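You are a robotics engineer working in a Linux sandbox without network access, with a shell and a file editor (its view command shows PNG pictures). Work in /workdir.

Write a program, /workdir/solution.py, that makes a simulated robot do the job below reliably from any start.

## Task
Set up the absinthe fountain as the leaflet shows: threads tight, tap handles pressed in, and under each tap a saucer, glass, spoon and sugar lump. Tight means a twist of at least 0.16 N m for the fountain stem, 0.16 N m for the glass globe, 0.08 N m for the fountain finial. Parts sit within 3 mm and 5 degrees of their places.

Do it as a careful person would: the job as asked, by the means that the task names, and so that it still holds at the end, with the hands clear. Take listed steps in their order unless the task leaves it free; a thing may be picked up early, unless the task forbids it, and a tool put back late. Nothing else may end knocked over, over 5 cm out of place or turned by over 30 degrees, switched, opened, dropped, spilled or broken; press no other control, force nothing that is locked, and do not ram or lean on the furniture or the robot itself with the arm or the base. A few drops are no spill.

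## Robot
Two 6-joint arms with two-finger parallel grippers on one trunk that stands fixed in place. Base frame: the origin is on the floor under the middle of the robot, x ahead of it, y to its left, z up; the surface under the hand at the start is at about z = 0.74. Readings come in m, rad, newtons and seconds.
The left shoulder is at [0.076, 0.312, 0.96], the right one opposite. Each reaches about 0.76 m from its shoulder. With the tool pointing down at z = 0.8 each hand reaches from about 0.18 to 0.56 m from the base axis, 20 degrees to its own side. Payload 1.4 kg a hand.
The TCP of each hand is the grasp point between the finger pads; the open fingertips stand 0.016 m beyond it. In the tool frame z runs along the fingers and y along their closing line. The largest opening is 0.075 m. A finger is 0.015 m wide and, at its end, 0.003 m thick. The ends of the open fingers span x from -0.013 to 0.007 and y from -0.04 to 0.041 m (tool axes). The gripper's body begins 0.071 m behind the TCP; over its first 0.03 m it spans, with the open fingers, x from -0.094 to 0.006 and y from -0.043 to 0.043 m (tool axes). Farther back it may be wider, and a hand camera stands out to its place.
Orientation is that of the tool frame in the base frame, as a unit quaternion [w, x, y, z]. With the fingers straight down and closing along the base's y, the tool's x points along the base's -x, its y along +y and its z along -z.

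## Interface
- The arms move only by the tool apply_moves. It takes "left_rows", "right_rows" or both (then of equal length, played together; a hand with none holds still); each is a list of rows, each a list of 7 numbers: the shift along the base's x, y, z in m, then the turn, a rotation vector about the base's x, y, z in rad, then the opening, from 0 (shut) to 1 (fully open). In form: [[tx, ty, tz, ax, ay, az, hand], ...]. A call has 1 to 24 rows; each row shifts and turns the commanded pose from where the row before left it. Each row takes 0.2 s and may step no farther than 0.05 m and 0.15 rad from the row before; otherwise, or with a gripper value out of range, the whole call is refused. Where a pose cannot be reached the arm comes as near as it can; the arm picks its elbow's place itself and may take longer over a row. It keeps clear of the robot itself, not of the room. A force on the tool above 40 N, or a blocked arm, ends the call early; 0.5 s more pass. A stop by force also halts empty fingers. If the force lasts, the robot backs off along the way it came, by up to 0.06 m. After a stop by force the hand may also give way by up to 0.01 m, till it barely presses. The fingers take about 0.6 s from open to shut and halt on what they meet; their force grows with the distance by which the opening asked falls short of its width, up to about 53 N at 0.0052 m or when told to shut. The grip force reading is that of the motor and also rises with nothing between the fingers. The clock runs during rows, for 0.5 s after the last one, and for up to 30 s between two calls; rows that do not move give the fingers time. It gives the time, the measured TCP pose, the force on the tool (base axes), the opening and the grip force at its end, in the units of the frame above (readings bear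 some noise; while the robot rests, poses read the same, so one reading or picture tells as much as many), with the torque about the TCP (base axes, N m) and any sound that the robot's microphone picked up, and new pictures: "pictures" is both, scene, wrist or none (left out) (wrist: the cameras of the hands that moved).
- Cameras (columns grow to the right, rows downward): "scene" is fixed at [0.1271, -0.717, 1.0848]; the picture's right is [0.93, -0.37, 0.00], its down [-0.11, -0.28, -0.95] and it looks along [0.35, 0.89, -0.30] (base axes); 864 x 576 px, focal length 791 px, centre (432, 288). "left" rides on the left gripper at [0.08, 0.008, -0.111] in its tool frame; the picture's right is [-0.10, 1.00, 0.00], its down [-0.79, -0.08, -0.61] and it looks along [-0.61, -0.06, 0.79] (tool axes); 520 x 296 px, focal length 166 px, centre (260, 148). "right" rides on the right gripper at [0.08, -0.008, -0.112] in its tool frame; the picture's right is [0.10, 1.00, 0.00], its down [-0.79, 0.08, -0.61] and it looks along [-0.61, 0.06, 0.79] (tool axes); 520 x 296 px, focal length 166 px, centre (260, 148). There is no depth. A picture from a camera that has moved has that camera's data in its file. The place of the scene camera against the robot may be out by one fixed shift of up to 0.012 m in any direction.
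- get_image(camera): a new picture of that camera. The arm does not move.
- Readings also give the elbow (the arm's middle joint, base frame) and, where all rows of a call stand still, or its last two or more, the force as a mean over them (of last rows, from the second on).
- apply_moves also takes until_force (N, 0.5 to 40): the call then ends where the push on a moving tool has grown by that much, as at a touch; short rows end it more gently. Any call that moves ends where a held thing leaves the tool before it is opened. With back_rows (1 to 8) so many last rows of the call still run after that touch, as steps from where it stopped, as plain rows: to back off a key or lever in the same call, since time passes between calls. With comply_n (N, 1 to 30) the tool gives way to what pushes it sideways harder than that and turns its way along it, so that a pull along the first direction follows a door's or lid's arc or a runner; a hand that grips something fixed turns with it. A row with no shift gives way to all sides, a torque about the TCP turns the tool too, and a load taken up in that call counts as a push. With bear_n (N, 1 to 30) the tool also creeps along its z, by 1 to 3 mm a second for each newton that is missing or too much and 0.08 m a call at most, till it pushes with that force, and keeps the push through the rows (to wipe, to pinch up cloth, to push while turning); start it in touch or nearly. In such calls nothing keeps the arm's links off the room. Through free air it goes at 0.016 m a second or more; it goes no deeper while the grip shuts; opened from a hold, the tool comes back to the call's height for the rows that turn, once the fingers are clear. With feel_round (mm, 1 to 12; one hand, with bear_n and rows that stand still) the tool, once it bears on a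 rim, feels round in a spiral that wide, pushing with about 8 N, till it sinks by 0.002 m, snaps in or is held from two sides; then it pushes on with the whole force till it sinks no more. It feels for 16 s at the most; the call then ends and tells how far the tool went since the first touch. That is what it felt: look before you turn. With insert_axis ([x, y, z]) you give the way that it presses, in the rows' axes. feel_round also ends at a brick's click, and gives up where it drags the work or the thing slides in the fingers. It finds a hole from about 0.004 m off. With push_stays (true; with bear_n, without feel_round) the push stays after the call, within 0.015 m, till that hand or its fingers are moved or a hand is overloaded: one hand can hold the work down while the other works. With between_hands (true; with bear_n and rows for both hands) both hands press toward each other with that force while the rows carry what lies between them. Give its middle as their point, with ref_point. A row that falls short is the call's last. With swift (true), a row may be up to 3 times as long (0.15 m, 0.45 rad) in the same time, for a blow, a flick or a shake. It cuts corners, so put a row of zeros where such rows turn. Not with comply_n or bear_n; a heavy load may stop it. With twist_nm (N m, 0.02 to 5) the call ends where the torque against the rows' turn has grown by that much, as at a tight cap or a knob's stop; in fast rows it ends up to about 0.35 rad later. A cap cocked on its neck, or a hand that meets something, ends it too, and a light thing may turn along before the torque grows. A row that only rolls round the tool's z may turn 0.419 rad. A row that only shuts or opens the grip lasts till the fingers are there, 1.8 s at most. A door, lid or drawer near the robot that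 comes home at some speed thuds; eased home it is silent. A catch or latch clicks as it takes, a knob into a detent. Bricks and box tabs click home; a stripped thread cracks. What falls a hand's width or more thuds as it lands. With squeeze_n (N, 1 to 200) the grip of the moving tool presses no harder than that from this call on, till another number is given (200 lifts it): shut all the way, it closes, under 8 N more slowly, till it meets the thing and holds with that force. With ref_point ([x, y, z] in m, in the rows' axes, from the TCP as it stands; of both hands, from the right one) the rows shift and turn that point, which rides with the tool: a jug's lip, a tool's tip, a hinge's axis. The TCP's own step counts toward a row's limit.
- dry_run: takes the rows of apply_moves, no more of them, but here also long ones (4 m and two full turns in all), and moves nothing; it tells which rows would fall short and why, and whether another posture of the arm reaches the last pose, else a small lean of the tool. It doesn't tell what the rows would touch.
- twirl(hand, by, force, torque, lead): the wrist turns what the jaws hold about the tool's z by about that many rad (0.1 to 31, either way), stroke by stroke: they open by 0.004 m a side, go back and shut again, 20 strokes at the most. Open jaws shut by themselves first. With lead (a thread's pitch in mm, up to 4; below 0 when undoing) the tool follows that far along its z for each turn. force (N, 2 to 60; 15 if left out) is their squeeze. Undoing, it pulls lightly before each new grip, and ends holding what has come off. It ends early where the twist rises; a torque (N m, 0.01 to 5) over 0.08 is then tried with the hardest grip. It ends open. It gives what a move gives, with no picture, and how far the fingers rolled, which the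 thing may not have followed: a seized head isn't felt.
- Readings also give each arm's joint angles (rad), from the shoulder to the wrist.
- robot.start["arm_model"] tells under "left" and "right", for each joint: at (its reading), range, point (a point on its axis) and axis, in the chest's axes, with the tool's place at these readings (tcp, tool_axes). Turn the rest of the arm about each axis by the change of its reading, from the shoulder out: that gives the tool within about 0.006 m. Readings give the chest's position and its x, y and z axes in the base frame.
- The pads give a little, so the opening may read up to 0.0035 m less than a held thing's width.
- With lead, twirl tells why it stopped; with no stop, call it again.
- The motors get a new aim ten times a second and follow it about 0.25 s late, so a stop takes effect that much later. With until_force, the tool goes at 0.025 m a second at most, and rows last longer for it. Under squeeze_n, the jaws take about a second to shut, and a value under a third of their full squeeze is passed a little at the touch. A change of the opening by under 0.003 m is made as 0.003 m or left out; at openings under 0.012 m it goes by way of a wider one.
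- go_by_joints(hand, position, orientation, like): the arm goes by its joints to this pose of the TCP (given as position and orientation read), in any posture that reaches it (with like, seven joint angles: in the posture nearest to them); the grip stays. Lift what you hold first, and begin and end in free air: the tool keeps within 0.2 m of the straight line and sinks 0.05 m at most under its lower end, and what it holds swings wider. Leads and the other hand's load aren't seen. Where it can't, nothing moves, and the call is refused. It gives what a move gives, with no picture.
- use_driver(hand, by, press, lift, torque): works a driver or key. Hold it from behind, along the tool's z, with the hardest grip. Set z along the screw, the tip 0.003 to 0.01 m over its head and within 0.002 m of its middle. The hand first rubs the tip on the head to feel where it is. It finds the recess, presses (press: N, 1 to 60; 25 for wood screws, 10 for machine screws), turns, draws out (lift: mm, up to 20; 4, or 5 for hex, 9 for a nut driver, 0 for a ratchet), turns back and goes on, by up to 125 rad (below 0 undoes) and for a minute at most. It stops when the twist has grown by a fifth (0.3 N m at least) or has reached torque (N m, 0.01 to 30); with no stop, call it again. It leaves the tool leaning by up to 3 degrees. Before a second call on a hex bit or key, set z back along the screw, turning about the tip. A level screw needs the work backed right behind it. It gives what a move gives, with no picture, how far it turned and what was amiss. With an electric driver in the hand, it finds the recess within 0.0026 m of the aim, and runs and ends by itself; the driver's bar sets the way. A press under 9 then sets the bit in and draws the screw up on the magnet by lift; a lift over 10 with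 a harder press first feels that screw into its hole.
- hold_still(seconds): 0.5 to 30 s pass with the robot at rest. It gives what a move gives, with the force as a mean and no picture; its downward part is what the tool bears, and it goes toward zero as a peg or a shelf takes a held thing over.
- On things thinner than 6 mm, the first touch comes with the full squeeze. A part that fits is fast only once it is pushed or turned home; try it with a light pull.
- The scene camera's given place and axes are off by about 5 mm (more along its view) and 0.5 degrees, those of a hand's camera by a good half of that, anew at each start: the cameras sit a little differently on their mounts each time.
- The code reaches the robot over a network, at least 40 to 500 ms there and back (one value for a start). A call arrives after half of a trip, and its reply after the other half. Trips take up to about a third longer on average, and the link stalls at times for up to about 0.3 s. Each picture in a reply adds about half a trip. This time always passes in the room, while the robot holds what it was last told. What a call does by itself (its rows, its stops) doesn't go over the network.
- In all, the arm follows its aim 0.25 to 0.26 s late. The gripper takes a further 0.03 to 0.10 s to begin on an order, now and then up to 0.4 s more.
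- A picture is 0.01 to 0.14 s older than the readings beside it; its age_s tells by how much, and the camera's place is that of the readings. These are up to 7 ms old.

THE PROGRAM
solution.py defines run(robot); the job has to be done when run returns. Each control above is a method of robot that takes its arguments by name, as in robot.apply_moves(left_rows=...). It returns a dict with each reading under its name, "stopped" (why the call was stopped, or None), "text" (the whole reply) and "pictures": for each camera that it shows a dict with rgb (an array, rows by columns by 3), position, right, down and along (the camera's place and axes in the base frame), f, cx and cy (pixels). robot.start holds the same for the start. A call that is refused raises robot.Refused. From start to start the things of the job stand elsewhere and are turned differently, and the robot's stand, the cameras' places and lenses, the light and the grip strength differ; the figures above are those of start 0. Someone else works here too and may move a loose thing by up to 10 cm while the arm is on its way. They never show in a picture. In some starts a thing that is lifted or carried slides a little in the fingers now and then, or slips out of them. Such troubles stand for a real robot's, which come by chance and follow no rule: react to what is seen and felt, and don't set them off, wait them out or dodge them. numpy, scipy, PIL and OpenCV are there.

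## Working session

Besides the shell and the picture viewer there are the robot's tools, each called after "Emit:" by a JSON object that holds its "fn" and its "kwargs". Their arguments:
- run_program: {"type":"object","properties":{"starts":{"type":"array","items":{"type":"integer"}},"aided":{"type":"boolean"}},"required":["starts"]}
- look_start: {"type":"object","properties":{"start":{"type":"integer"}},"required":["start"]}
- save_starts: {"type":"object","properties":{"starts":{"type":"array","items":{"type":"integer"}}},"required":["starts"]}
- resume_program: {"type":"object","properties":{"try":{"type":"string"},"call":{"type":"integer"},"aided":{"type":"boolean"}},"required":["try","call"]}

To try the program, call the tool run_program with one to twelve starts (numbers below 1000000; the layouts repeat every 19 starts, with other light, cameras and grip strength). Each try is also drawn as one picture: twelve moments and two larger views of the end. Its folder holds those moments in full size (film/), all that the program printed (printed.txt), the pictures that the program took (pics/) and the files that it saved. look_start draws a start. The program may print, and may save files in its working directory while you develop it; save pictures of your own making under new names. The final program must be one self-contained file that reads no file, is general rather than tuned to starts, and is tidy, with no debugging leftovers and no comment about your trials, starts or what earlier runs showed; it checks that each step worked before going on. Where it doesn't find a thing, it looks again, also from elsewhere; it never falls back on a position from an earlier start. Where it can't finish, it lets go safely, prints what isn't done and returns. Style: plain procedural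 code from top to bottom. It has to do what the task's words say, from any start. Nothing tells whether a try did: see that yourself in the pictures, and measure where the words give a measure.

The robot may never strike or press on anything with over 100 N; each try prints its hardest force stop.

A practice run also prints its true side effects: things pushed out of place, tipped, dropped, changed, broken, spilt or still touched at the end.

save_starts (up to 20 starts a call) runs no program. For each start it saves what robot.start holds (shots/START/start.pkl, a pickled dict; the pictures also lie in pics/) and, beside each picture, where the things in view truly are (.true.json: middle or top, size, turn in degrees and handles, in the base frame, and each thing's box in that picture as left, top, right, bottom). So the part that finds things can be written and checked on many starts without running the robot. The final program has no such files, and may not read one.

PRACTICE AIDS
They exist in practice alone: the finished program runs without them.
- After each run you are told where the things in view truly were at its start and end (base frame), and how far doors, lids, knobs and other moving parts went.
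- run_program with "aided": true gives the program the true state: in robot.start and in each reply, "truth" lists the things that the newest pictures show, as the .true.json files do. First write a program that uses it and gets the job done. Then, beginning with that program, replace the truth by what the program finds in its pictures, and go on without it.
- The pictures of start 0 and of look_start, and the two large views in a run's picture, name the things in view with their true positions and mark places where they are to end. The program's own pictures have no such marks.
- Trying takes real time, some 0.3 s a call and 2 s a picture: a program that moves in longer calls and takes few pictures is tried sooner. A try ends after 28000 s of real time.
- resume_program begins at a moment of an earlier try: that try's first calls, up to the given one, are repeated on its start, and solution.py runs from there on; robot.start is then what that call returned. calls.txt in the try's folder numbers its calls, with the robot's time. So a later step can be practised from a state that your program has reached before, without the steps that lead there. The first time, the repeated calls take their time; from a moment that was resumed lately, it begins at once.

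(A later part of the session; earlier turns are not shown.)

```bash
cd /workdir; cat src/parts.py src/sight.py
```

```text
GOLD, STEEL, GLASS, WHITE, WOOD, RED, BLUE, BLACK, GREY = range(9)
ALONG_X = (0, 90, 0)
FINGER_CORNERS = [(x, y, z) for z, back, thick in ((16, -9, 3), (-40, -60, 19), (-52, -94, 24), (-68, -94, 24))
                  for x in (6, back) for y in (0, thick)]
FINGERS = {side: shape(hull(np.multiply(FINGER_CORNERS, (1, side, 1)), GREY)) for side in (1, -1)}
HAND_BODY = shape(block((-94, -45, -100), (4, 45, -66), GREY), rod(32, -170, -100, GREY, at(-44)))


def hand_parts(opening):
    return [(form, at(y=500 * side * opening)) for side, form in FINGERS.items()] + [(HAND_BODY, np.eye(4))]


def tap(side):
    turn = at(turn=(0, 0, 90 - 90 * side))
    return [rod(4.9, 15, 79, GOLD, turn @ at(z=9.2, turn=ALONG_X)),
            lathe([(0, 0), (7.4, 0), (9.3, 3), (9.3, 22.4), (5.8, 22.4), (4.8, 21.4), (4.8, 8), (0, 8)], GOLD, turn @ at(86)),
            rod(3, 93, 111, GOLD, turn @ at(z=9.5, turn=ALONG_X)),
            rod(3, -1, 11, GOLD, turn @ at(111, 0, 9.2, (0, 135, 0))),
            rod(3, -11.8, 3, GOLD, turn @ at(118))]


def edgeless(piece):
    piece.links = piece.links[:0]
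    return piece


def part(*pieces, folds=0, mass=0.0, balance=None, rests=((0, 0, 0),), falls=()):
    """A kind of thing, upright as it is assembled.

    Folds counts its like turns about the upright (0: round), and balance is the height of its centre of weight in mm.
    Rests are the ways it lies on the table, each a tilt and a spin in degrees and the height of its support in mm.
    Falls are the tilts at which it may lie only after it has been dropped.
    """
    form = shape(*pieces, folds=folds, mass=mass, rests=[], usual=len(rests))
    form.weight_at = form.skin.mean(0) if balance is None else balance / 1000 * EZ
    for tilt, spin, height in [*rests, *[(tilt, 90, 0) for tilt in falls]]:
        turned = at(turn=(0, tilt, 0)) @ at(turn=(0, 0, spin))
        low = carry(turned, form.links[:, 0])[:, 2].min()
        form.rests.append(pose(p=np.r_[-carry(turned, form.centre)[:2], height / 1000 - low]) @ turned)
    return form


SHAPES = {
    "leaflet": part(block((0, -210, 0), (2, 210, 304), WHITE, at(z=1, turn=(0, 30, 0))),
                    edgeless(block((2, -210, 0), (192, 210, 1), GREY)),
                    edgeless(hull([(x, y, z) for x, z in ((4, 0), (124, 208), (192, 0)) for y in (-126, 126)], GREY)), folds=1),
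    "plinth": part(block((-175, -62.5, 0), (175, 62.5, 20), WHITE),
                   lathe([(0, 20), (3.7, 20), (3.7, 30.5), (2.9, 31.5), (2.9, 33), (0, 33)], GOLD),
                   *[lathe([(36.2, 15), (37.2, 15), (37.2, 20), (36.2, 20)], STEEL, at(x), solid=False) for x in (-118, 118)],
                   folds=2),
    "stem": part(lathe([(4.4, 0), (22.9, 0), (22.9, 5), (15.7, 10), (10.9, 18), (8.9, 30), (9.2, 50), (13.4, 70), (15.5, 90),
                        (13.3, 110), (9.9, 135), (8.5, 160), (8.3, 190), (14.4, 200), (14.4, 210), (4.2, 210), (4.2, 237), (3, 240),
                        (0, 240), (0, 14), (4.4, 14)], GOLD), mass=0.46, balance=96, rests=((0, 0, 0), (92.4, 0, 0))),
    "bar": part(lathe([(5.2, 0), (15.5, 0), (17.8, 3.5), (17.8, 15), (16.3, 18.4), (5.2, 18.4)], GOLD), *tap(1), *tap(-1),
                folds=2, mass=0.19, rests=((0, 0, 19.7),), falls=(43, 90, 180)),
    "bar stand": part(block((-60, -23.5, 0), (60, 23.5, 15.3), WOOD), rod(15.8, 15.3, 31.5, WOOD), folds=2),
    "washer": part(lathe([(5.4, 0), (15.9, 0), (15.9, 3), (5.4, 3)], RED), mass=0.003, rests=((0, 0, 16), (0, 0, 0))),
    "washer stand": part(lathe([(0, 0), (21.8, 0), (21.8, 6), (8.7, 6), (8.7, 16), (4, 16), (4, 23), (0, 23)], WOOD)),
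    "globe": part(lathe([(5, 0), (25, 0), (25, 4), (21, 7), (29, 16), (0, 16), (0, 12), (5, 12)], GOLD),
                  lathe([(30, 16), (43.5, 30), (53.5, 52), (55.5, 72), (50.5, 98), (40, 116), (31.5, 129), (33, 140), (30, 140),
                         (28, 128), (37.5, 114.5), (47.3, 97), (51.7, 72), (49.3, 53), (39.5, 32), (28, 20)], GLASS, inside_from=8),
                  mass=0.43, balance=52, rests=((0, 0, 0), (66, 0, 0)), falls=(110, 180)),
    "handle": part(lathe([(0, 0), (3.7, 0), (4.5, 1), (4.5, 13.7), (7.9, 13.7), (7.9, 17), (0, 17)], GOLD),
                   block((-10.8, -2.7, 17), (10.8, 2.7, 35), BLACK), folds=2, mass=0.015, rests=((105, 90, 0), (0, 0, 4.3))),
    "holder": part(block((-51.5, -20, 0), (51.5, 20, 18), WOOD), folds=2),
    "guard": part(lathe([(0, 0), (25, 0), (25, 3), (2.9, 4.5), (2.9, 101), (6.7, 101), (6.7, 112.6), (0, 112.6)], STEEL), mass=0.06,
                  falls=(99.5,)),
    "lid": part(lathe([(0, 0), (27.8, 0), (27.8, 7.6), (36.2, 7.6), (36.2, 15.6), (28, 21.5), (14, 26.6), (2.2, 28), (2.2, 36.6),
                       (0, 36.6)], GOLD), mass=0.14, falls=(150,)),
    "finial": part(lathe([(2.4, 0), (9.1, 0), (9.1, 3.2), (6.6, 7), (10.8, 12.2), (10.8, 22.5), (4.7, 30), (0, 33), (0, 10),
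                          (2.4, 10)], GOLD), mass=0.04, rests=((90, 0, 0), (0, 0, 0))),
    "saucer": part(lathe([(0, 0), (34.5, 0), (35.5, 5), (50, 15.6), (48.6, 17.8), (33.5, 7.5), (32.5, 4.3), (0, 4.3)], WHITE),
                   lathe([(50, 15.6), (52.3, 15.6), (52.3, 18.2), (48.6, 18.2)], BLUE), mass=0.12, falls=(180,)),
    "glass": part(lathe([(0, 0), (31, 0), (31, 2.5), (10, 7), (7.5, 12), (7.5, 27), (11, 35), (19.5, 43), (22, 55), (19.7, 65), (28, 81),
                         (34.5, 126), (32.5, 126), (25, 80), (15, 60), (0, 42)], GLASS, inside_from=12), mass=0.21, balance=58,
                  falls=(88.2, 180)),
    "spoon": part(slab([(47.5, 0), (19.7, 21), (-27.4, 21), (-42.7, 4.6), (-42.7, -4.6), (-27.4, -21), (19.7, -21)], 0, 2, STEEL),
                  slab([(-40, 4.6), (-108, 6.6), (-111.3, 3), (-111.3, -3), (-108, -6.6), (-40, -4.6)], 0, 2, STEEL),
                  folds=1, mass=0.025, rests=((0, 0, 12), (0, 0, 0))),
    "rack": part(block((40, -75, 0), (50, 75, 12), WOOD), block((-50, -75, 0), (-40, 75, 12), WOOD),
                 block((-42, -8, 0), (42, 8, 4), WOOD), folds=2),
    "sugar": part(block((-7.8, -7.8, 0), (7.8, 7.8, 16), WHITE), folds=4, mass=0.004, rests=((0, 0, 4), (0, 0, 0))),
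    "dish": part(lathe([(0, 0), (34.4, 0), (39, 7.5), (37, 8.2), (32.6, 4), (0, 4)], STEEL)),
}
SHAPES["crowned lid"] = part(*SHAPES["lid"].pieces, Bag(**{**vars(SHAPES["finial"].pieces[0]), "place": at(z=28)}), mass=0.18,
                             falls=(126,))
BALL = part(lathe([(56 * np.sin(a), 56 - 56 * np.cos(a)) for a in np.linspace(0, np.pi, 13)], GLASS), rests=((0, 0, 0), (0, 0, 13)))
KEEP_OFF = shape(block((-130, -130, -200), (130, 130, 0), GREY))
TABLE_HALF = np.array([0.25, 0.6])
TABLE = shape(block((-250, -600, -30), (250, 600, 0), GREY))
SURROUNDINGS = shape(block((-250, -1300, -300), (250, 600, 0), GREY), block((252, -1500, -300), (600, 1500, 900), GREY),
                     block((218, -1500, 70), (260, 1500, 115), GREY), block((-250, -1300, 0), (250, -680, 200), GREY))
THIRDS = np.full(3, 1 / 3, np.float32)


def ramp(x, low, high):
    return np.clip((x - low) / (high - low), 0, 1)


def lookup(image, pixels):
    pixels = np.float32(pixels)
    return cv2.remap(image, pixels[..., 0], pixels[..., 1], cv2.INTER_LINEAR, borderMode=cv2.BORDER_REPLICATE)


def tints(view, rgb):
    """Warmth and yellow-green of colours, whatever their brightness and the camera's cast."""
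    red, green, blue = (rgb[..., k] * view.balance[k] for k in range(3))
    total = red + green + blue + 30
    return (red - blue) / total, (green - (red + blue) / 2) / total, total / 3 - 10


def likeness(view, rgb, material):
    """How well colours suit a material, from 0 to 1."""
    warm, green, light = tints(view, rgb)
    if material == GOLD:
        return np.maximum(ramp(warm, 0.08, 0.2) * ramp(green, -0.002, 0.025), ramp(light, 190, 220) * ramp(green, 0.008, 0.025))
    if material == WOOD:
        return ramp(warm, 0.07, 0.14) * ramp(green, 0.025, 0.005) * ramp(green, -0.1, -0.06)
    if material == RED:
        return ramp(green, -0.06, -0.12) * ramp(warm, 0.08, 0.18)
    if material == BLUE:
        return ramp(warm, -0.08, -0.18)
    if material == BLACK:
        return ramp(light, 0.8 * view.level, 0.5 * view.level)
    return ramp(light, 1.2 * view.level, 1.8 * view.level) * ramp(np.abs(warm), 0.14, 0.08)


def prepare(view):
    """Measures a picture's colour cast, the brightness of its greys and its grain."""
    rgb = np.float32(view.rgb[::3, ::3]).reshape(-1, 3)
    light = rgb.mean(1)
    grey = rgb[(np.ptp(rgb, axis=1) < 0.35 * light) & (light > 25) & (light < 235)]
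    ratio = np.median(grey / grey.mean(1, keepdims=True), 0) if len(grey) > 100 else np.ones(3)
    view.mask, view.balance = hand_mask(view), np.float32(1 / ratio)
    view.level = float(np.clip(np.percentile(light, 45), 45, 110))
    view.grain = float(np.median(np.abs(np.diff(np.float32(view.rgb[::4, :, 1]), 2, axis=1)))) / 1.65 + 0.5


def place_in(view, thing):
    return thing.pose if thing.hand is None else view.tools[thing.hand] @ thing.in_hand


def behind_hand(view, points):
    return lookup(view.mask, project(view, np.atleast_2d(points))[0][None])[0] > 0


def screens_before(view, centre, size, skip=()):
    """The pieces of the hands and the known things that may hide something round a point."""
    way = view.pose[:3, 3] - centre
    items = [(t.shape, place_in(view, t), 0.0006) for t in S.things.values() if t.name not in skip and t.since <= view.time and not t.absent]
    items += [(form, view.tools[hand] @ place, -0.0008) for hand in HANDS for form, place in hand_parts(view.gaps[hand])]
    screens = [screen for item in items for screen in opaque(*item)]
    frames, boxes = np.array([frame for _, frame, _ in screens]), np.array([piece.box for piece, _, _ in screens])
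    share = np.linspace(0, 0.95, 20)[:, None]
    line = carry(inv(frames), centre + share * way)
    away = norm(np.maximum(np.maximum(boxes[:, :1] - line, line - boxes[:, 1:]), 0), axis=-1)
    return [screen for screen, near in zip(screens, (away < (1 - share.T) * size + norm(way) / 40).any(1)) if near]


def behind_arm(view, points):
    balls, rays = view.arm[:, :3] - view.pose[:3, 3], points - view.pose[:3, 3]
    along, length = balls @ rays.T, rays ** 2 @ np.ones(3)
    nearest = np.clip(along / length, 0, 1)
    return (nearest * (nearest * length - 2 * along) < (view.arm[:, 3] ** 2 - balls ** 2 @ np.ones(3))[:, None]).any(0)


def in_picture(view, pixels, depth, border=3):
    return (depth > 0.02) & (np.abs(pixels[..., 0] - view.centre[0]) < view.centre[0] - border) & (
        np.abs(pixels[..., 1] - view.centre[1]) < view.centre[1] - border)


def edges_in(view, form, place, screens=(), most=200):
    """The edges of a shape that a picture should show."""
    points, normals, materials, outline = contour(form, place, view.pose[:3, 3])
    pixels, depth = project(view, points)
    kept = np.nonzero(in_picture(view, pixels, depth))[0]
    spacing = 1.6
    kept = kept[thinned(pixels[kept], spacing)]
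    if len(kept) > 1.5 * most:
        kept = kept[thinned(pixels[kept], spacing * len(kept) / most / 1.2)]
    kept = kept[~blocked(opaque(form, place) + list(screens), points[kept], view.pose[:3, 3]) & ~behind_arm(view, points[kept])]
    across = unit((normals[kept] @ view.pose[:3, :3])[:, :2])
    return Bag(points=points[kept], normals=normals[kept], pixels=pixels[kept], depth=depth[kept], across=across,
               materials=materials[kept], outline=outline[kept])


def edge_profiles(view, edges, reach):
    """How strongly the picture shows each edge at offsets across it, in half pixels from -reach to reach."""
    offsets = np.arange(-2 * reach - 3, 2 * reach + 4) / 2
    line = edges.pixels[:, None] + offsets[:, None] * edges.across[:, None]
    along = edges.across[:, None, ::-1] * (0.9, -0.9)
    image = view.rgb
    left, middle, right = (np.float32(lookup(image, line + k * along)) for k in (-1, 0, 1))
    colours = (left + middle + right) / 3
    step = colours[:, 4:-2] - colours[:, 2:-4]
    change = np.sqrt(np.maximum(3 * step ** 2 @ THIRDS - 2 * (step @ THIRDS) ** 2, 0))
    sideways = np.sqrt((right - left)[:, 3:-3] ** 2 @ THIRDS) / 1.8
    floor = view.grain + 0.045 * (colours[:, 3:-3] @ THIRDS + 20)
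    strength = change ** 2 / (change ** 2 + floor ** 2 + 2 * sideways ** 2)
    cue = np.full(strength.shape, 0.3)
    for material in (GOLD, WOOD, RED, BLUE, WHITE):
        rows = (edges.materials == material) & edges.outline
        if rows.any():
            like = likeness(view, colours[rows], material)
            cue[rows] = np.clip(like[:, :-6] - like[:, 6:], 0.3 if material == WHITE else -0.4, 1)
    return strength * (0.45 + 0.55 * cue), change


def glass_profiles(edges, rows, strength, scale):
    """Glass shows as a band of many edges that stops at its outline; tells how clearly it stops at each offset, along a stretch of outline."""
    spread, inward, outward = np.hypot(0.002 * scale * np.array([0.7, 0.3, 1.8]), (0.8, 0, 2))
    smooth = ndimage.gaussian_filter1d(strength[rows], spread, mode="nearest")
    inner, outer = (ndimage.shift(smooth, (0, shift), order=1, mode="nearest") for shift in (inward, -outward))
    points, across = edges.points[rows], edges.across[rows]
    near = np.exp(-0.5 * (norm(points - points[:, None], axis=2) / 0.015) ** 2) * np.maximum(across @ across.T, 0) ** 4
    return 3.6 * np.maximum(near @ (inner - 1.2 * outer) / (near.sum(1, keepdims=True) + 1), 0)


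def peaks_of(strength, change):
    """Keeps the strengths only where the change is at its steepest, and tells the offsets of those places."""
    before, here, after = change[:, :-2], change[:, 1:-1], change[:, 2:]
    shift = np.clip((after - before) / np.maximum(2 * (2 * here - before - after), 1e-6), -0.5, 0.5)
    offsets = (np.arange(here.shape[1]) - (here.shape[1] - 1) / 2 + shift) / 2
    return strength[:, 1:-1] * ((here >= before) & (here > after)) * np.sqrt(np.sqrt(here / (here.max(1, keepdims=True) + 1e-6))), offsets


def edge_slopes(view, edges, place):
    """Pixels that each edge moves across itself for a turn about, and a shift along, the shape's own axes."""
    R = view.pose[:3, :3]
    pull = np.c_[edges.across, -((edges.pixels - view.centre) / view.f * edges.across).sum(1)] @ R.T * (view.f / edges.depth)[:, None]
    return np.c_[np.cross(edges.points - place[:3, 3], pull) @ place[:3, :3], pull @ place[:3, :3]]


def guess(form, place, spread, skip=(), hand=None):
    """A shape's supposed place, in the base frame or a hand's tool frame; spread is its covariance in the shape's own axes."""
    return Bag(form=form, start=place, place=place, prior=np.linalg.inv(spread), skip=skip, hand=hand)


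def edge_misses(view, form, place, screens, width):
    """How far each edge lies from the likeliest edge of the picture near it, with its weight, and how well the picture bears it out."""
    edges = edges_in(view, form, place, screens)
    if len(edges.points) < 8:
        return None
    scale = view.f / np.median(edges.depth)
    sigma = np.hypot(width * scale, 0.7)
    glassy = edges.materials == GLASS
    strength, change = edge_profiles(view, edges, int(min(2.2 * sigma + 2, 24) + 0.004 * scale * glassy.any()))
    if glassy.any():
        strength[glassy] = change[glassy] = glass_profiles(edges, glassy, strength, scale)
    strength, offsets = peaks_of(strength, change)
    weights = strength * np.exp(-0.5 * (offsets / sigma) ** 2)
    best = np.arange(len(weights)), weights.argmax(1)
    trust = np.where(glassy, 0.6 / max(3, glassy.sum() / 25), 1 / max(3, (~glassy).sum() / 25))
    weight = trust * weights[best] ** 2 / (weights.sum(1) + 0.05) / (0.3 + 0.15 * sigma + 0.0002 * scale) ** 2
    support = np.average((strength * np.exp(-0.5 * (offsets / np.hypot(0.8, 0.0005 * scale)) ** 2)).max(1), weights=1 - 0.7 * glassy)
    return Bag(slopes=np.c_[edge_slopes(view, edges, place), edges.across, glassy], miss=offsets[best], weight=weight, support=support, scale=scale)


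def fit(guesses, views, ranges=(0.004, 0.002, 0.001, 0.0005, 0.0003)):
    """Fits the places of shapes to the edges in pictures, allowing each picture a small shift and a swelling of glass outlines of its own."""
    size, holders = 6 * len(guesses), [item.hand for item in guesses]
    for item in guesses:
        item.frames = [np.eye(4) if item.hand is None else view.tools[item.hand] for view in views]
        item.screens = [screens_before(view, carry(frame @ item.start, item.form.centre), item.form.size + 0.01, item.skip)
                        for view, frame in zip(views, item.frames)]
    for width in ranges:
        H, g = linalg.block_diag(*[item.prior for item in guesses]), []
        for item in guesses:
            moved = inv(item.start) @ item.place
            g = np.r_[g, -item.prior @ np.r_[rotvec(moved[:3, :3]), moved[:3, 3]]]
            item.each, item.counts = np.zeros((2, len(views)))
        for v, view in enumerate(views):
            A, b, shaky = np.zeros((size + 3, size + 3)), np.zeros(size + 3), 0.15
            for k, item in enumerate(guesses):
                seen = edge_misses(view, item.form, item.frames[v] @ item.place, item.screens[v], width)
                if seen:
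                    own = np.r_[6 * k:6 * k + 6, size:size + 3]
                    A[np.ix_(own, own)] += seen.slopes.T @ (seen.slopes * seen.weight[:, None])
                    b[own] += seen.slopes.T @ (seen.weight * seen.miss)
                    item.each[v], item.counts[v] = seen.support, len(seen.miss)
                    shaky = shaky if view.hand in holders else np.hypot(0.3, 0.0005 * len(guesses) * seen.scale)
            share = A[:size, size:] @ np.linalg.inv(A[size:, size:] + np.diag([shaky ** -2, shaky ** -2, 0.7]))
            H, g = H + A[:size, :size] - share @ A[size:, :size], g + b[:size] - share @ b[size:]
        for item, step in zip(guesses, np.linalg.solve(H, g).reshape(-1, 6)):
            item.place = item.place @ pose(rot(step[:3]), step[3:])
    for k, item in enumerate(guesses):
        weights = np.sqrt(np.minimum(item.counts, 100))
        item.spread, item.support = np.linalg.inv(H)[6 * k:6 * k + 6, 6 * k:6 * k + 6], float(item.each @ weights / (weights.sum() + 1e-9))
        item.times = np.array([view.time for view in views])
    return guesses[0]


def doubt(place, shift, lift, tilt, turn, up=EZ):
    """A covariance in a shape's own axes, from spreads (m, rad) across and about the upright."""
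    axis = place[:3, :3].T @ up
    along = np.outer(axis, axis)
    result = np.zeros((6, 6))
    result[:3, :3] = turn ** 2 * along + tilt ** 2 * (np.eye(3) - along)
    result[3:, 3:] = lift ** 2 * along + shift ** 2 * (np.eye(3) - along)
    return result
```

```bash
cd /workdir; cat src/grip.py; cat t/h.py
```

```text
def across(low, high, width, cost=0.0):
    """A hold across a round part's axis, between two heights."""
    return (0, 0, low), (0, 0, high), EY, width, cost


HOLDS = {
    "stem": [across(34, 46, 18.2, 0.3), across(80, 100, 30.4), across(105, 150, 22, 0.5), across(155, 183, 17), across(204, 206, 28.8)],
    "bar": [((0, 0, 10), (0, 0, 12), (np.sin(a), np.cos(a), 0), 35.6, 0.0) for a in rad([-35, -20, 0, 20, 35])]
           + [((28, 0, 9.2), (45, 0, 9.2), (0, np.cos(a), np.sin(a)), 9.8, 1.5) for a in rad([-30, 0, 30])],
    "washer": [across(1.5, 1.5, 31.8)],
    "globe": [across(1, 4, 50), across(133, 138, 65.6)],
    "handle": [((0, y, 20), (0, y, 28), EX, 21.6, 0.0) for y in (-2, 2)] + [((0, 0, 26), (0, 0, 29), EY, 5.4, 0.0), across(3, 7, 9, 2.0)],
    "guard": [across(106, 110, 13.4), across(106, 110, 13.4), across(60, 90, 5.8, 0.3)],
    "lid": [across(33, 34, 4.4)],
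    "crowned lid": [across(44, 47, 21.6)],
    "finial": [across(16, 19, 21.6)],
    "saucer": [((0, 46, 14.5), (0, 48, 15.9), (0, -0.575, 0.818), 3.0, 0.0)],
    "glass": [across(84, 105, 62), across(84, 105, 62), across(116, 121, 67, 2.0)],
    "spoon": [((-62, 0, 1), (-50, 0, 1), EY, 10.2, 0.0), ((-22, 0, 1), (-14, 0, 1), EY, 42, 0.5)],
    "sugar": [((0, 0, 9), (0, 0, 12), EY, 15.6, 0.0)],
}
SPARES = {"saucer": (3.3, 4), "guard": (4, 6), "lid": (4, 6), "sugar": (4, 6)}
PAD = np.array([(x, 0, z) for z in (16, 13, 10, 7, 4, 0, -4, -9, -15, -22, -29) for x in np.linspace(6, -9 - 0.7 * (16 - z), 7)]) / 1000
CORNER_BALLS = [0, 4, 47, 53, 54, 58, 101, 107, -1]


def grips_of(thing, count=3600):
    """Many ways to hold a kind of thing: tool poses in its frame, with widths, openings and costs."""
    kind = thing.kind
    if kind not in S.grips:
        choice = rng.integers(len(HOLDS[kind]), size=count)
        low, high, closing, width, cost = (np.array(column, float)[choice] for column in zip(*HOLDS[kind]))
        contact, closing = (low + rng.uniform(size=(count, 1)) * (high - low)) / 1000, unit(closing) * rng.choice([-1, 1], (count, 1))
        R = tool_frame(np.cross(closing, rng.normal(size=(count, 3))), closing)
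        depth = rng.choice([0.0145, 0.013, 0.012, 0.01, 0.008, 0.005, 0.001, -0.003], count)
        aside = np.where(rng.uniform(size=count) < 0.35, rng.uniform(0.0, 0.003, count), 0.25 * depth - 0.005)
        frames = pose(R, contact - R[..., 0] * aside[:, None] - R[..., 2] * depth[:, None])
        width, spare = width / 1000, rng.choice(SPARES.get(kind, (3.5, 5, 7, 7, 11)), count) / 1000

        def room(points):
            return pieces_distance(thing.shape.pieces, carry(frames, points).reshape(-1, 3)).reshape(count, -1)

        bite = room(np.concatenate([PAD + np.outer(side * width / 2, EY)[:, None] for side in (-1, 1)], 1)).min(1)
        width, opening = width - 2 * bite, np.minimum(width - 2 * bite + 2 * spare, MAX_GAP)
        free = (room(hand_balls("left", opening)) - HAND_RADII).min(1)
        kept = (np.abs(bite) < (0.003 if kind in ("stem", "glass") else 0.0012)) & (free > (0.001 if kind in SPARES else 0.003))
        cost = cost + 4 * ramp(depth, 0.007, 0.016) ** 3 + 0.3 * ramp(depth, 0.002, -0.004) + 0.8 * ramp(free, 0.009, 0.003) + (0.5 + 300 * aside) * (aside > 0)
        S.grips[kind] = Bag(frames=frames[kept], contact=contact[kept], width=width[kept], opening=opening[kept], cost=cost[kept])
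    return S.grips[kind]


def grip_number(grips, k):
    return Bag(frame=grips.frames[k], contact=grips.contact[k], width=grips.width[k], opening=grips.opening[k])


def like_places(form, place, count=24):
    """The places at which a thing looks the same as at this one."""
    count = form.folds or count
    return place @ pose(axis_turn(2, np.arange(count) * 2 * np.pi / count))


def site(form, place, entry=None, skip=(), turn=0.0, slack=((0, 0),), push=0.0, count=24):
    """Where a thing is or is to go.

    It comes straight down from the height of the entry, may touch the things in skip and has then to be turned clockwise or pushed.
    Slack lists the tilts and heights at which it may be let go.
    """
    choices = [(shifted(like, lift * up()) @ turn_about(form.centre, tilt * EX), lift, 6 * abs(tilt) + 100 * lift)
               for (tilt, lift), like in product(slack, like_places(form, place, count))]
    places, lifts, costs = map(np.array, zip(*choices))
    checks = [pose(p=np.outer((entry or 0.02) - lifts, up()))]
    checks += [np.broadcast_to(turn_about(place[:3, 3], -turn * up()), places.shape)] * (turn > 0)
    return Bag(origin=place[:3, 3], places=places, costs=costs, checks=checks, entry=entry, skip=skip, turn=turn, push=push)


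def strain(form, places, contact, closing):
    """The cost of the turning load that a thing's weight puts on a grip."""
    moment = 9.81 * form.mass * np.cross(form.weight_at - contact, places[..., 2, :3])
    return 5 * np.abs((moment * closing).sum(-1)) + 2 * norm(moment, axis=-1)


def posture_cost(q, reach):
    return 1.5 * ramp(reach, 0.25, 0) ** 2 + 0.15 * (q[..., 4] - np.pi / 2) ** 2 + 0.08 * q[..., 5] ** 2


def over_table(hand, T, openings):
    return (carry(inv(S.table) @ T, hand_balls(hand, openings)[:, CORNER_BALLS])[..., 2] - HAND_RADII[CORNER_BALLS]).min(1)


def hold_table(hand, thing, where, grips, allowed=None, most=1200):
    """The cost of holding a thing at each of a site's places with each of the grips."""
    allowed = np.arange(len(grips.cost)) if allowed is None else allowed
    costs = np.full((len(where.places), len(grips.cost)), np.inf)
    T = where.places[:, None] @ grips.frames[allowed]
    q, reach = solve(hand, T)
    p, g = np.nonzero(reach > 0)
    T, q, reach, g = T[p, g], q[p, g], reach[p, g], allowed[g]
    for check in where.checks:
        reach = np.minimum(reach, solve(hand, check[p] @ T)[1])
    cost = where.costs[p] + grips.cost[g] / 2 + strain(thing.shape, where.places[p], grips.contact[g], grips.frames[g, :3, 1])
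    if where.push:
        torque = where.push * jacobian(hand, q, where.origin)[:, 5]
        reach, cost = np.minimum(reach, within_limits(told_joints(hand, q, torque))), cost + 0.6 * norm(torque[:, 3:], axis=1)
    kept = np.nonzero((over_table(hand, T, grips.opening[g]) > 0) & (reach > 0))[0]
    kept = kept[np.argsort((cost + posture_cost(q, reach))[kept] + rng.exponential(1.0, len(kept)))[:3 * most]]
    for some in np.split(kept, range(most // 2, len(kept), most // 2)):
        if len(some) and np.isfinite(costs).sum() < most / 4:
            spare = np.minimum(reach[some], laden_room(hand, q[some], thing.shape, where.places[p[some]]))
            room = clearance(hand, q[some], grips.opening[g[some]], (thing.name,), load=None, partner=False)
            if thing.shape.size < 0.06:
                room = np.minimum(room, clearance(hand, q[some], grips.width[g[some]], (thing.name,), load=None, partner=False))
            total = cost[some] + posture_cost(q[some], spare) + 2 * ramp(room, 0.008, 0) ** 3
            costs[p[some], g[some]] = np.where((room > 0) & (spare > 0), total, np.inf)
    return costs


def hold_costs(hand, thing, where, allowed=None, most=1200):
    """For each grip of a thing, the least cost of holding it so at a site, and at which of the site's places."""
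    costs = hold_table(hand, thing, where, grips_of(thing), allowed, most)
    return costs.min(0), where.places[costs.argmin(0)]


def passage(hand, thing, place, grip, where):
    """How the empty hand gets to a thing at a place, and how the thing gets away from there; or None."""
    T, kept = place @ grip.frame, (thing.pose, thing.in_hand, S.held[hand])
    thing.pose, S.held[hand] = place, None
    empty = way_out(hand, T, grip.opening)
    thing.in_hand, S.held[hand] = inv(grip.frame), thing
    loaded = None
    if empty and where.entry is None:
        loaded = way_out(hand, T, grip.width, True, where.skip)
    elif empty:
        rise = where.entry - (place[:3, 3] - where.origin) @ up()
        shifts = np.outer(np.linspace(0, rise, int(rise / 0.008) + 2)[1:], up())
        turned = [turn_about(place[:3, 3], -share * where.turn * up()) @ shifted(T, shifts[0]) for share in (0.3, 0.6, 1)]
        q, reach = solve(hand, np.concatenate([shifted(T, shifts), turned]))
        room = min(clearance(hand, q, grip.width, load=None, partner=False).min(),
                   clearance(hand, q, grip.width, where.skip, partner=False).min())
        loaded = Bag(shifts=shifts, cost=posture_cost(q, reach).max() / 2 + 2 * ramp(room, 0.005, 0) ** 2) if reach.min() > 0 and room > 0.0005 else None
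    thing.pose, thing.in_hand, S.held[hand] = kept
    return Bag(place=place, in_hand=inv(grip.frame), origin=where.origin, empty=empty.shifts, loaded=loaded.shifts, cost=empty.cost + loaded.cost) if loaded else None


def best_move(hand, thing, here, source, there, target, tries=14):
    """The best grip that works at two sites, given the hold costs of both."""
    grips, total, best = grips_of(thing), source[0] + target[0], None
    for _ in range(tries):
        k = total.argmin()
        if total[k] >= (best.cost - 1.2 if best else np.inf):
            break
        grip = grip_number(grips, k)
        start = passage(hand, thing, source[1][k], grip, here)
        end = start and passage(hand, thing, target[1][k], grip, there)
        if end and (not best or total[k] + start.cost + end.cost < best.cost):
            best = Bag(hand=hand, grip=grip, start=start, end=end, site=there, cost=total[k] + start.cost + end.cost)
        total = total + 0.5 * (norm(source[1][:, :3] @ grips.frames - source[1][k, :3] @ grip.frame, axis=(1, 2)) < 0.25)
        total[k] = np.inf
    return best


def free_spots(thing, count=5000):
    """Places on the table, or in a recess of the plinth, where a thing could be put down."""
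    form, plinth = thing.shape, S.things["plinth"]
    rests = np.array([pose(p=-carry(rest, form.links[:, 0])[:, 2].min() * EZ) @ rest for rest in form.rests[:2 if thing.hand or thing.pose[2, 2] < 0.9 else form.usual]])
    x, y = (rng.uniform(-1, 1, (count, 2)) * TABLE_HALF).T
    places = on_table(x, y, rng.uniform(-np.pi, np.pi, count), rests[rng.integers(len(rests), size=count)])
    points = carry(places, form.skin[::len(form.skin) // 50 + 1])
    local = carry(inv(S.table), points)
    inside = ((np.abs(local[..., :2]) < TABLE_HALF - 0.025).all(-1) | (local[..., 2] > 0.012)).all(1) & (local[..., 0].max(1) < TABLE_HALF[0] - 0.04)
    places = places[inside][room_for(points[inside], 0.0, (thing.name, "room")) > 0.015]
    recesses = [plinth.pose @ at(x, 0, 15) for x in (-118, 118) if thing.kind in ("globe", "stem", "glass", "guard", "crowned lid")]
    return np.array([r for r in recesses if room_for(carry(r, form.skin), 0.0, (thing.name, "room", "plinth")) > 0.015] + list(places[:1000]))


def spot_site(thing, spot):
    return site(thing.shape, spot, 0.03, ("room", "plinth"), slack=[(0, 0), (0, 0.003), (0, 0.007)][:3 if thing.hand else 1])


def likely_grips(costs, count=60):
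    return np.argsort(costs + rng.exponential(0.5, len(costs)))[:min(count, np.isfinite(costs).sum())]


def promise(thing, spots, holds, draws=50):
    """A quick guess at the cost of holding a thing at each of many spots with a grip that also works at another site."""
    grips, result = grips_of(thing), np.full(len(spots), np.inf)
    spins = like_places(thing.shape, np.eye(4))
    for hand, (costs, _) in holds.items():
        if np.isfinite(costs).any():
            g = rng.choice(likely_grips(costs), (len(spots), draws))
            T = spots[:, None] @ spins[rng.integers(len(spins), size=g.shape)] @ grips.frames[g]
            q, reach = solve(hand, T)
            s, d = np.nonzero(reach > 0.05)
            cost = costs[g[s, d]] + posture_cost(q[s, d], reach[s, d]) + grips.cost[g[s, d]] / 2
            np.minimum.at(result, s, np.where(over_table(hand, T[s, d], grips.opening[g[s, d]]) > 0, cost, np.inf))
    return result


def link(thing, there, holds):
    """The hand that holds a thing best both at a site and at the one of the hold costs, with that cost and its hold costs there."""
    held = {hand: hold_costs(hand, thing, there, likely_grips(costs), 40) for hand, (costs, _) in holds.items()}
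    hand = min(held, key=lambda hand: (held[hand][0] + holds[hand][0]).min())
    return Bag(hand=hand, held=held[hand], cost=(held[hand][0] + holds[hand][0]).min())


def plan_move(thing, goal, depth=1):
    """The next move that brings a thing to its goal: straight there, or to a free spot from which it gets on better."""
    engaged = norm(thing.pose[:3, 3] - goal.origin) < 0.015
    here = site(thing.shape, thing.pose, goal.entry if engaged else None, goal.skip if engaged else (), count=36)
    targets = {hand: hold_costs(hand, thing, goal) for hand in HANDS}
    moves = [best_move(hand, thing, here, hold_costs(hand, thing, here, np.nonzero(np.isfinite(target[0]))[0]), goal, target)
             for hand, target in targets.items()]
    best = min(filter(None, moves), key=lambda move: move.cost, default=None)
    limit = best.cost if best else np.inf
    if limit < 7:
        return best
    sources, spots = {hand: hold_costs(hand, thing, here) for hand in HANDS}, free_spots(thing)
    ahead, stops = promise(thing, spots, targets), []
    guesses = promise(thing, spots, sources) + ahead
    for k in np.argsort(guesses + rng.exponential(0.7, len(spots)))[:min(np.isfinite(guesses).sum(), 60)]:
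        there = spot_site(thing, spots[k])
        first = link(thing, there, sources)
        last = link(thing, there, targets) if first.cost < np.inf else first
        stops += [(first.cost + last.cost, there, first, last)] * bool(last.cost < np.inf)
        if len(stops) == 16:
            break
    for cost, there, first, last in sorted(stops, key=lambda stop: stop[0]):
        move = max(first.cost, last.cost) + 2.5 < limit and best_move(first.hand, thing, here, sources[first.hand], there, first.held, 6)
        onward = move and best_move(last.hand, thing, there, last.held, goal, targets[last.hand], 6)
        total = np.hypot(move.cost, onward.cost) + 2 if onward else np.inf
        if total < limit:
            best, limit = move, total
    if best is None and depth and any(np.isfinite(costs).any() for costs, _ in sources.values()):
        for k in np.argsort(ahead + 2 * (spots[:, 2, 2] < 0.9) + 4 * norm(spots[:, :3, 3] - thing.pose[:3, 3], axis=1) + rng.exponential(0.5, len(spots)))[:4]:
            best = best or plan_move(thing, spot_site(thing, spots[k]), 0)
    return best


def landing(thing, where):
    """How a held thing gets to a site with the grip as it is, or None."""
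    grip = thing.grip
    grip.frame = inv(thing.in_hand)
    single = Bag(frames=grip.frame[None], contact=grip.contact[None], width=np.array([grip.width]), opening=np.array([grip.opening]), cost=np.zeros(1))
    costs, best = hold_table(thing.hand, thing, where, single)[:, 0], None
    for k in np.argsort(costs)[:8]:
        way = costs[k] < (best.cost - 0.3 if best else np.inf) and passage(thing.hand, thing, where.places[k], grip, where)
        if way and (not best or way.cost + costs[k] < best.cost):
            best, way.cost = way, way.cost + costs[k]
    return best


def turning_grip(thing, push):
    """The hand, the grip and the start of the best long clockwise stroke round a standing thing."""
    grips, step, best = grips_of(thing), rad(10), None
    some = np.nonzero((grips.width > 0.02) & (grips.opening > grips.width + 0.007))[0]
    some = some[np.argsort(grips.cost[some] + rng.exponential(0.5, len(some)))[:90]]
    places = thing.pose @ pose(axis_turn(2, -step * np.arange(36)))
    for hand in HANDS:
        q, reach = solve(hand, places[:, None] @ grips.frames[some])
        torque = push * jacobian(hand, q, thing.pose[:3, 3])[..., 5, :]
        good = (np.minimum(reach, 0.05 + within_limits(told_joints(hand, q, torque))) > 0.08) & (np.abs(q - np.roll(q, 1, 0)).max(-1) < 0.45)
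        if good.any():
            openings = np.broadcast_to(grips.opening[some], good.shape)[good]
            good[good] = clearance(hand, q[good], openings, (thing.name,), partner=False) > 0.003
        runs = np.cumprod([np.roll(good, -k, 0) for k in range(18)], 0)
        effort = (runs * [np.roll(posture_cost(q, reach) + 0.6 * norm(torque[..., 3:], axis=-1), -k, 0) for k in range(18)]).max(0)
        costs = 60 / (runs.sum(0) + 0.1) + grips.cost[some] + effort
        for start, k in zip(*np.unravel_index(np.argsort(costs, None)[:12], costs.shape)):
            grip, count = grip_number(grips, some[k]), runs[:, start, k].sum()
            way = count > 3 and costs[start, k] < (best.cost if best else np.inf) and way_out(hand, places[start] @ grip.frame, grip.opening)
            if way and (not best or costs[start, k] + way.cost < best.cost):
                best = Bag(hand=hand, grip=grip, place=places[start], empty=way.shifts, angles=step * np.arange(count), cost=costs[start, k] + way.cost)
    if best is None:
        raise Trouble(f"no hand can turn the {thing.name}")
    return best
import pickle,time,traceback
np.set_printoptions(precision=1,suppress=True,linewidth=220)
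START=int(os.getcwd().split('start')[-1].split('_')[0]) if 'start' in os.getcwd() else 0
LOGF=open('log.txt','a');CALLS=[];COUNT=[0];KEPT=[]
def log(*a): print('%5.0f'%S.now['clock'],*a,file=LOGF,flush=True)
class Counted:
    def __init__(s,r): s.r=r;s.start=r.start;s.Refused=r.Refused
    def __getattr__(s,n):
        def f(**k):
            out=getattr(s.r,n)(**k);COUNT[0]+=1
            CALLS.append((COUNT[0],n,k,{a:b for a,b in out.items() if a not in('pictures','arm_model','text')},{h:S.aim[h].copy() for h in HANDS}))
            extra=[l for l in out['text'].split('\n') if l and not l.startswith(('left_','right_','clock','chest','left joints allow','right joints allow','stops so far'))]
            if extra and n!='get_image': log('   #%d'%COUNT[0],n,' | '.join(extra)[:260])
            return out
        return f
def load_state(point):
    d=pickle.load(open(point,'rb'));things=d.pop('things');held=d.pop('held');COUNT[0]=d.pop('count');d.pop('last');S.__dict__.update(d);S.things={}
    for n,t in things.items(): add_thing(n,SURROUNDINGS if n=='room' else SHAPES[t['kind']],t['pose']).__dict__.update(t)
    for t in S.things.values(): t.parent=S.things.get(t.parent)
    S.held={h:S.things.get(n) for h,n in held.items()}
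def restore(robot,point=None):
    begin(Counted(robot))
    if point:
        load_state(point);return
    d=pickle.load(open(f'/workdir/runs/{"006" if START<12 else "008"}_start{START}/survey.pkl','rb'))
    S.offset,S.flex,S.mount=d['offset'],d['flex'],d['mount'];S.things={}
    S.table,P=pickle.load(open(f'/workdir/t/found{START}.pkl','rb'))
    for n,p in P.items(): add_thing(n,SHAPES[n.rstrip(' 12')],p)
    add_thing('room',SURROUNDINGS,S.table)
    pl=S.things['plinth']
    if pl.pose[1,0]>0: pl.pose=pl.pose@at(turn=(0,0,180))
def things_state():
    return {n:{k:(v.name if k=='parent' and v else v) for k,v in t.__dict__.items() if k!='shape'} for n,t in S.things.items() if n=='room' or t.kind in SHAPES}
def checkpoint(name):
    d={k:v for k,v in S.__dict__.items() if k not in('robot','now','views','fields','grips','things','held','pairs')}
    d['things']=things_state();d['held']={h:t and t.name for h,t in S.held.items()};d['count']=COUNT[0];d['last']=S.now if 'pictures' not in S.now else {k:v for k,v in S.now.items() if k!='pictures'}
    name+='_%d'%COUNT[0]*os.path.exists(f'cp_{name}.pkl');pickle.dump(d,open(f'cp_{name}.pkl','wb'));log('checkpoint',name,'call',COUNT[0],'cpu %.0f'%time.process_time())
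SHOTS=[]
def shot(v,items,X,r,label='',skip=()):
    z=unit(X-v.pose[:3,3]);x=unit(np.cross(z,EZ));T=pose(np.stack([x,np.cross(z,x),z],1),X);xs=np.linspace(-r,r,320);ys=xs[30:290];eye=v.pose[:3,3]
    u=np.float32(project(v,carry(T,np.stack([*np.meshgrid(xs,ys),np.zeros((len(ys),len(xs)))],-1)))[0]);im=cv2.remap(v.rgb,u[...,0],u[...,1],cv2.INTER_CUBIC)
    for form,place in items:
        e=edges_in(v,form,place,screens_before(v,carry(place,form.centre),form.size,skip),most=150);d=e.points-eye;L=carry(inv(T),eye+d*(((X-eye)@z)/(d@z))[:,None])
        for a,b,_ in L: cv2.circle(im,(int((a-xs[0])/(xs[1]-xs[0])*16),int((b-ys[0])/(xs[1]-xs[0])*16)),11,(0,255,0),-1,cv2.LINE_AA,4)
    os.makedirs('ov',exist_ok=True);cv2.putText(im,'%d %s'%(len(SHOTS),label),(3,14),0,.45,(255,255,0),1);cv2.imwrite('ov/%03d.jpg'%len(SHOTS),im[...,::-1]);SHOTS.append(label)
def note(what,thing,r,views):
    k=len(SHOTS);os.makedirs('fits',exist_ok=True)
    for v,f in list(zip(views,r.frames))[-2 if what in('align','inspect') else -1:]: shot(v,[(r.form,f@r.place)],carry(f@r.place,r.form.centre),r.form.size*1.15+.006,what+' '+thing.name,r.skip)
    for v in views:
        if not hasattr(v,'saved'): v.saved=len(KEPT);KEPT.append(1);pickle.dump({a:(cv2.imencode('.png',b)[1] if a in('rgb','mask') else b) for a,b in v.__dict__.items()},open('fits/v%03d.pkl'%v.saved,'wb'))
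    pickle.dump(dict(what=what,name=thing.name,start=r.start,place=r.place,prior=r.prior,hand=r.hand,views=[v.saved for v in views],things=things_state(),table=S.table),open('fits/f%03d.pkl'%k,'wb'))
    log('  [%d]'%k,what,thing.name,dpose(r.start,r.place),'sup',(r.each*100).astype(int),r.counts.astype(int))
def dpose(A,B):
    return ('d%s r%s'%((B[:3,3]-A[:3,3])*1000,np.degrees(rotvec(B[:3,:3]@A[:3,:3].T)))).replace('  ',' ').replace('[ ','[')
def felt(hand):
    return 'F%s M%s gap %.1f grip %.0f'%(np.array(S.now.get(hand+'_mean force',S.now[hand+'_force'])),S.now[hand+'_moment'],gap(hand)*1000,S.now[hand+'_grip_force'])
def told(m):
    p=lambda w:np.degrees(np.arcsin(-(w.place@m.grip.frame)[2,2]))
    return '%s c%.1f at %s w%.0f/%.0f p%.0f/%.0f to %s'%(m.hand,m.cost,m.grip.contact*1000,m.grip.width*1000,m.grip.opening*1000,p(m.start),p(m.end),m.end.place[:3,3]*1000)
whole=run;WATCH=[]
def watch():
    r=S.robot.get_image(camera='scene');p=dict(r['pictures']['scene']);p['rgb']=cv2.imencode('.jpg',np.asarray(p['rgb'],np.uint8),[cv2.IMWRITE_JPEG_QUALITY,95])[1];os.makedirs('watch',exist_ok=True)
    pickle.dump(dict(picture=p,truth=r.get('truth'),clock=S.now['clock'],q={h:joints(h) for h in HANDS},gaps={h:gap(h) for h in HANDS},table=S.table,things={n:{k:v for k,v in t.items() if k not in('planned','grip')} for n,t in things_state().items()}),open('watch/%03d.pkl'%len(WATCH),'wb'));WATCH.append(1)
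def run(robot):
    try: main(robot)
    except Exception: log(traceback.format_exc());print(traceback.format_exc()[-150:])
    log('end cpu %.0f'%time.process_time());pickle.dump(CALLS,open('calls.pkl','wb'))
def truth_now():
    S.now=r=S.robot.apply_moves(left_rows=[[0,0,0,0,0,0,min(1,S.gap['left']/MAX_GAP)]],right_rows=[[0,0,0,0,0,0,min(1,S.gap['right']/MAX_GAP)]],pictures='both');return r.get('truth',[])
def tr(*names):
    r=S.robot.apply_moves(left_rows=[[0,0,0,0,0,0,S.gap['left']/MAX_GAP]],pictures='scene');S.now=r
    return ' '.join('%s %s %s/%s'%(t['name'].split()[-1],np.rint(np.array(t['centre'])*1000).astype(int),t.get('yaw'),t.get('tilt')) for t in r.get('truth',[]) if t['name'].split()[-1] in names)
_relocate=relocate;LOST=[0,8]
def relocate(thing):
    LOST[0]+=1
    if time.process_time()>700 or LOST[0]>LOST[1]: raise RuntimeError('cpu')
    _relocate(thing)
```

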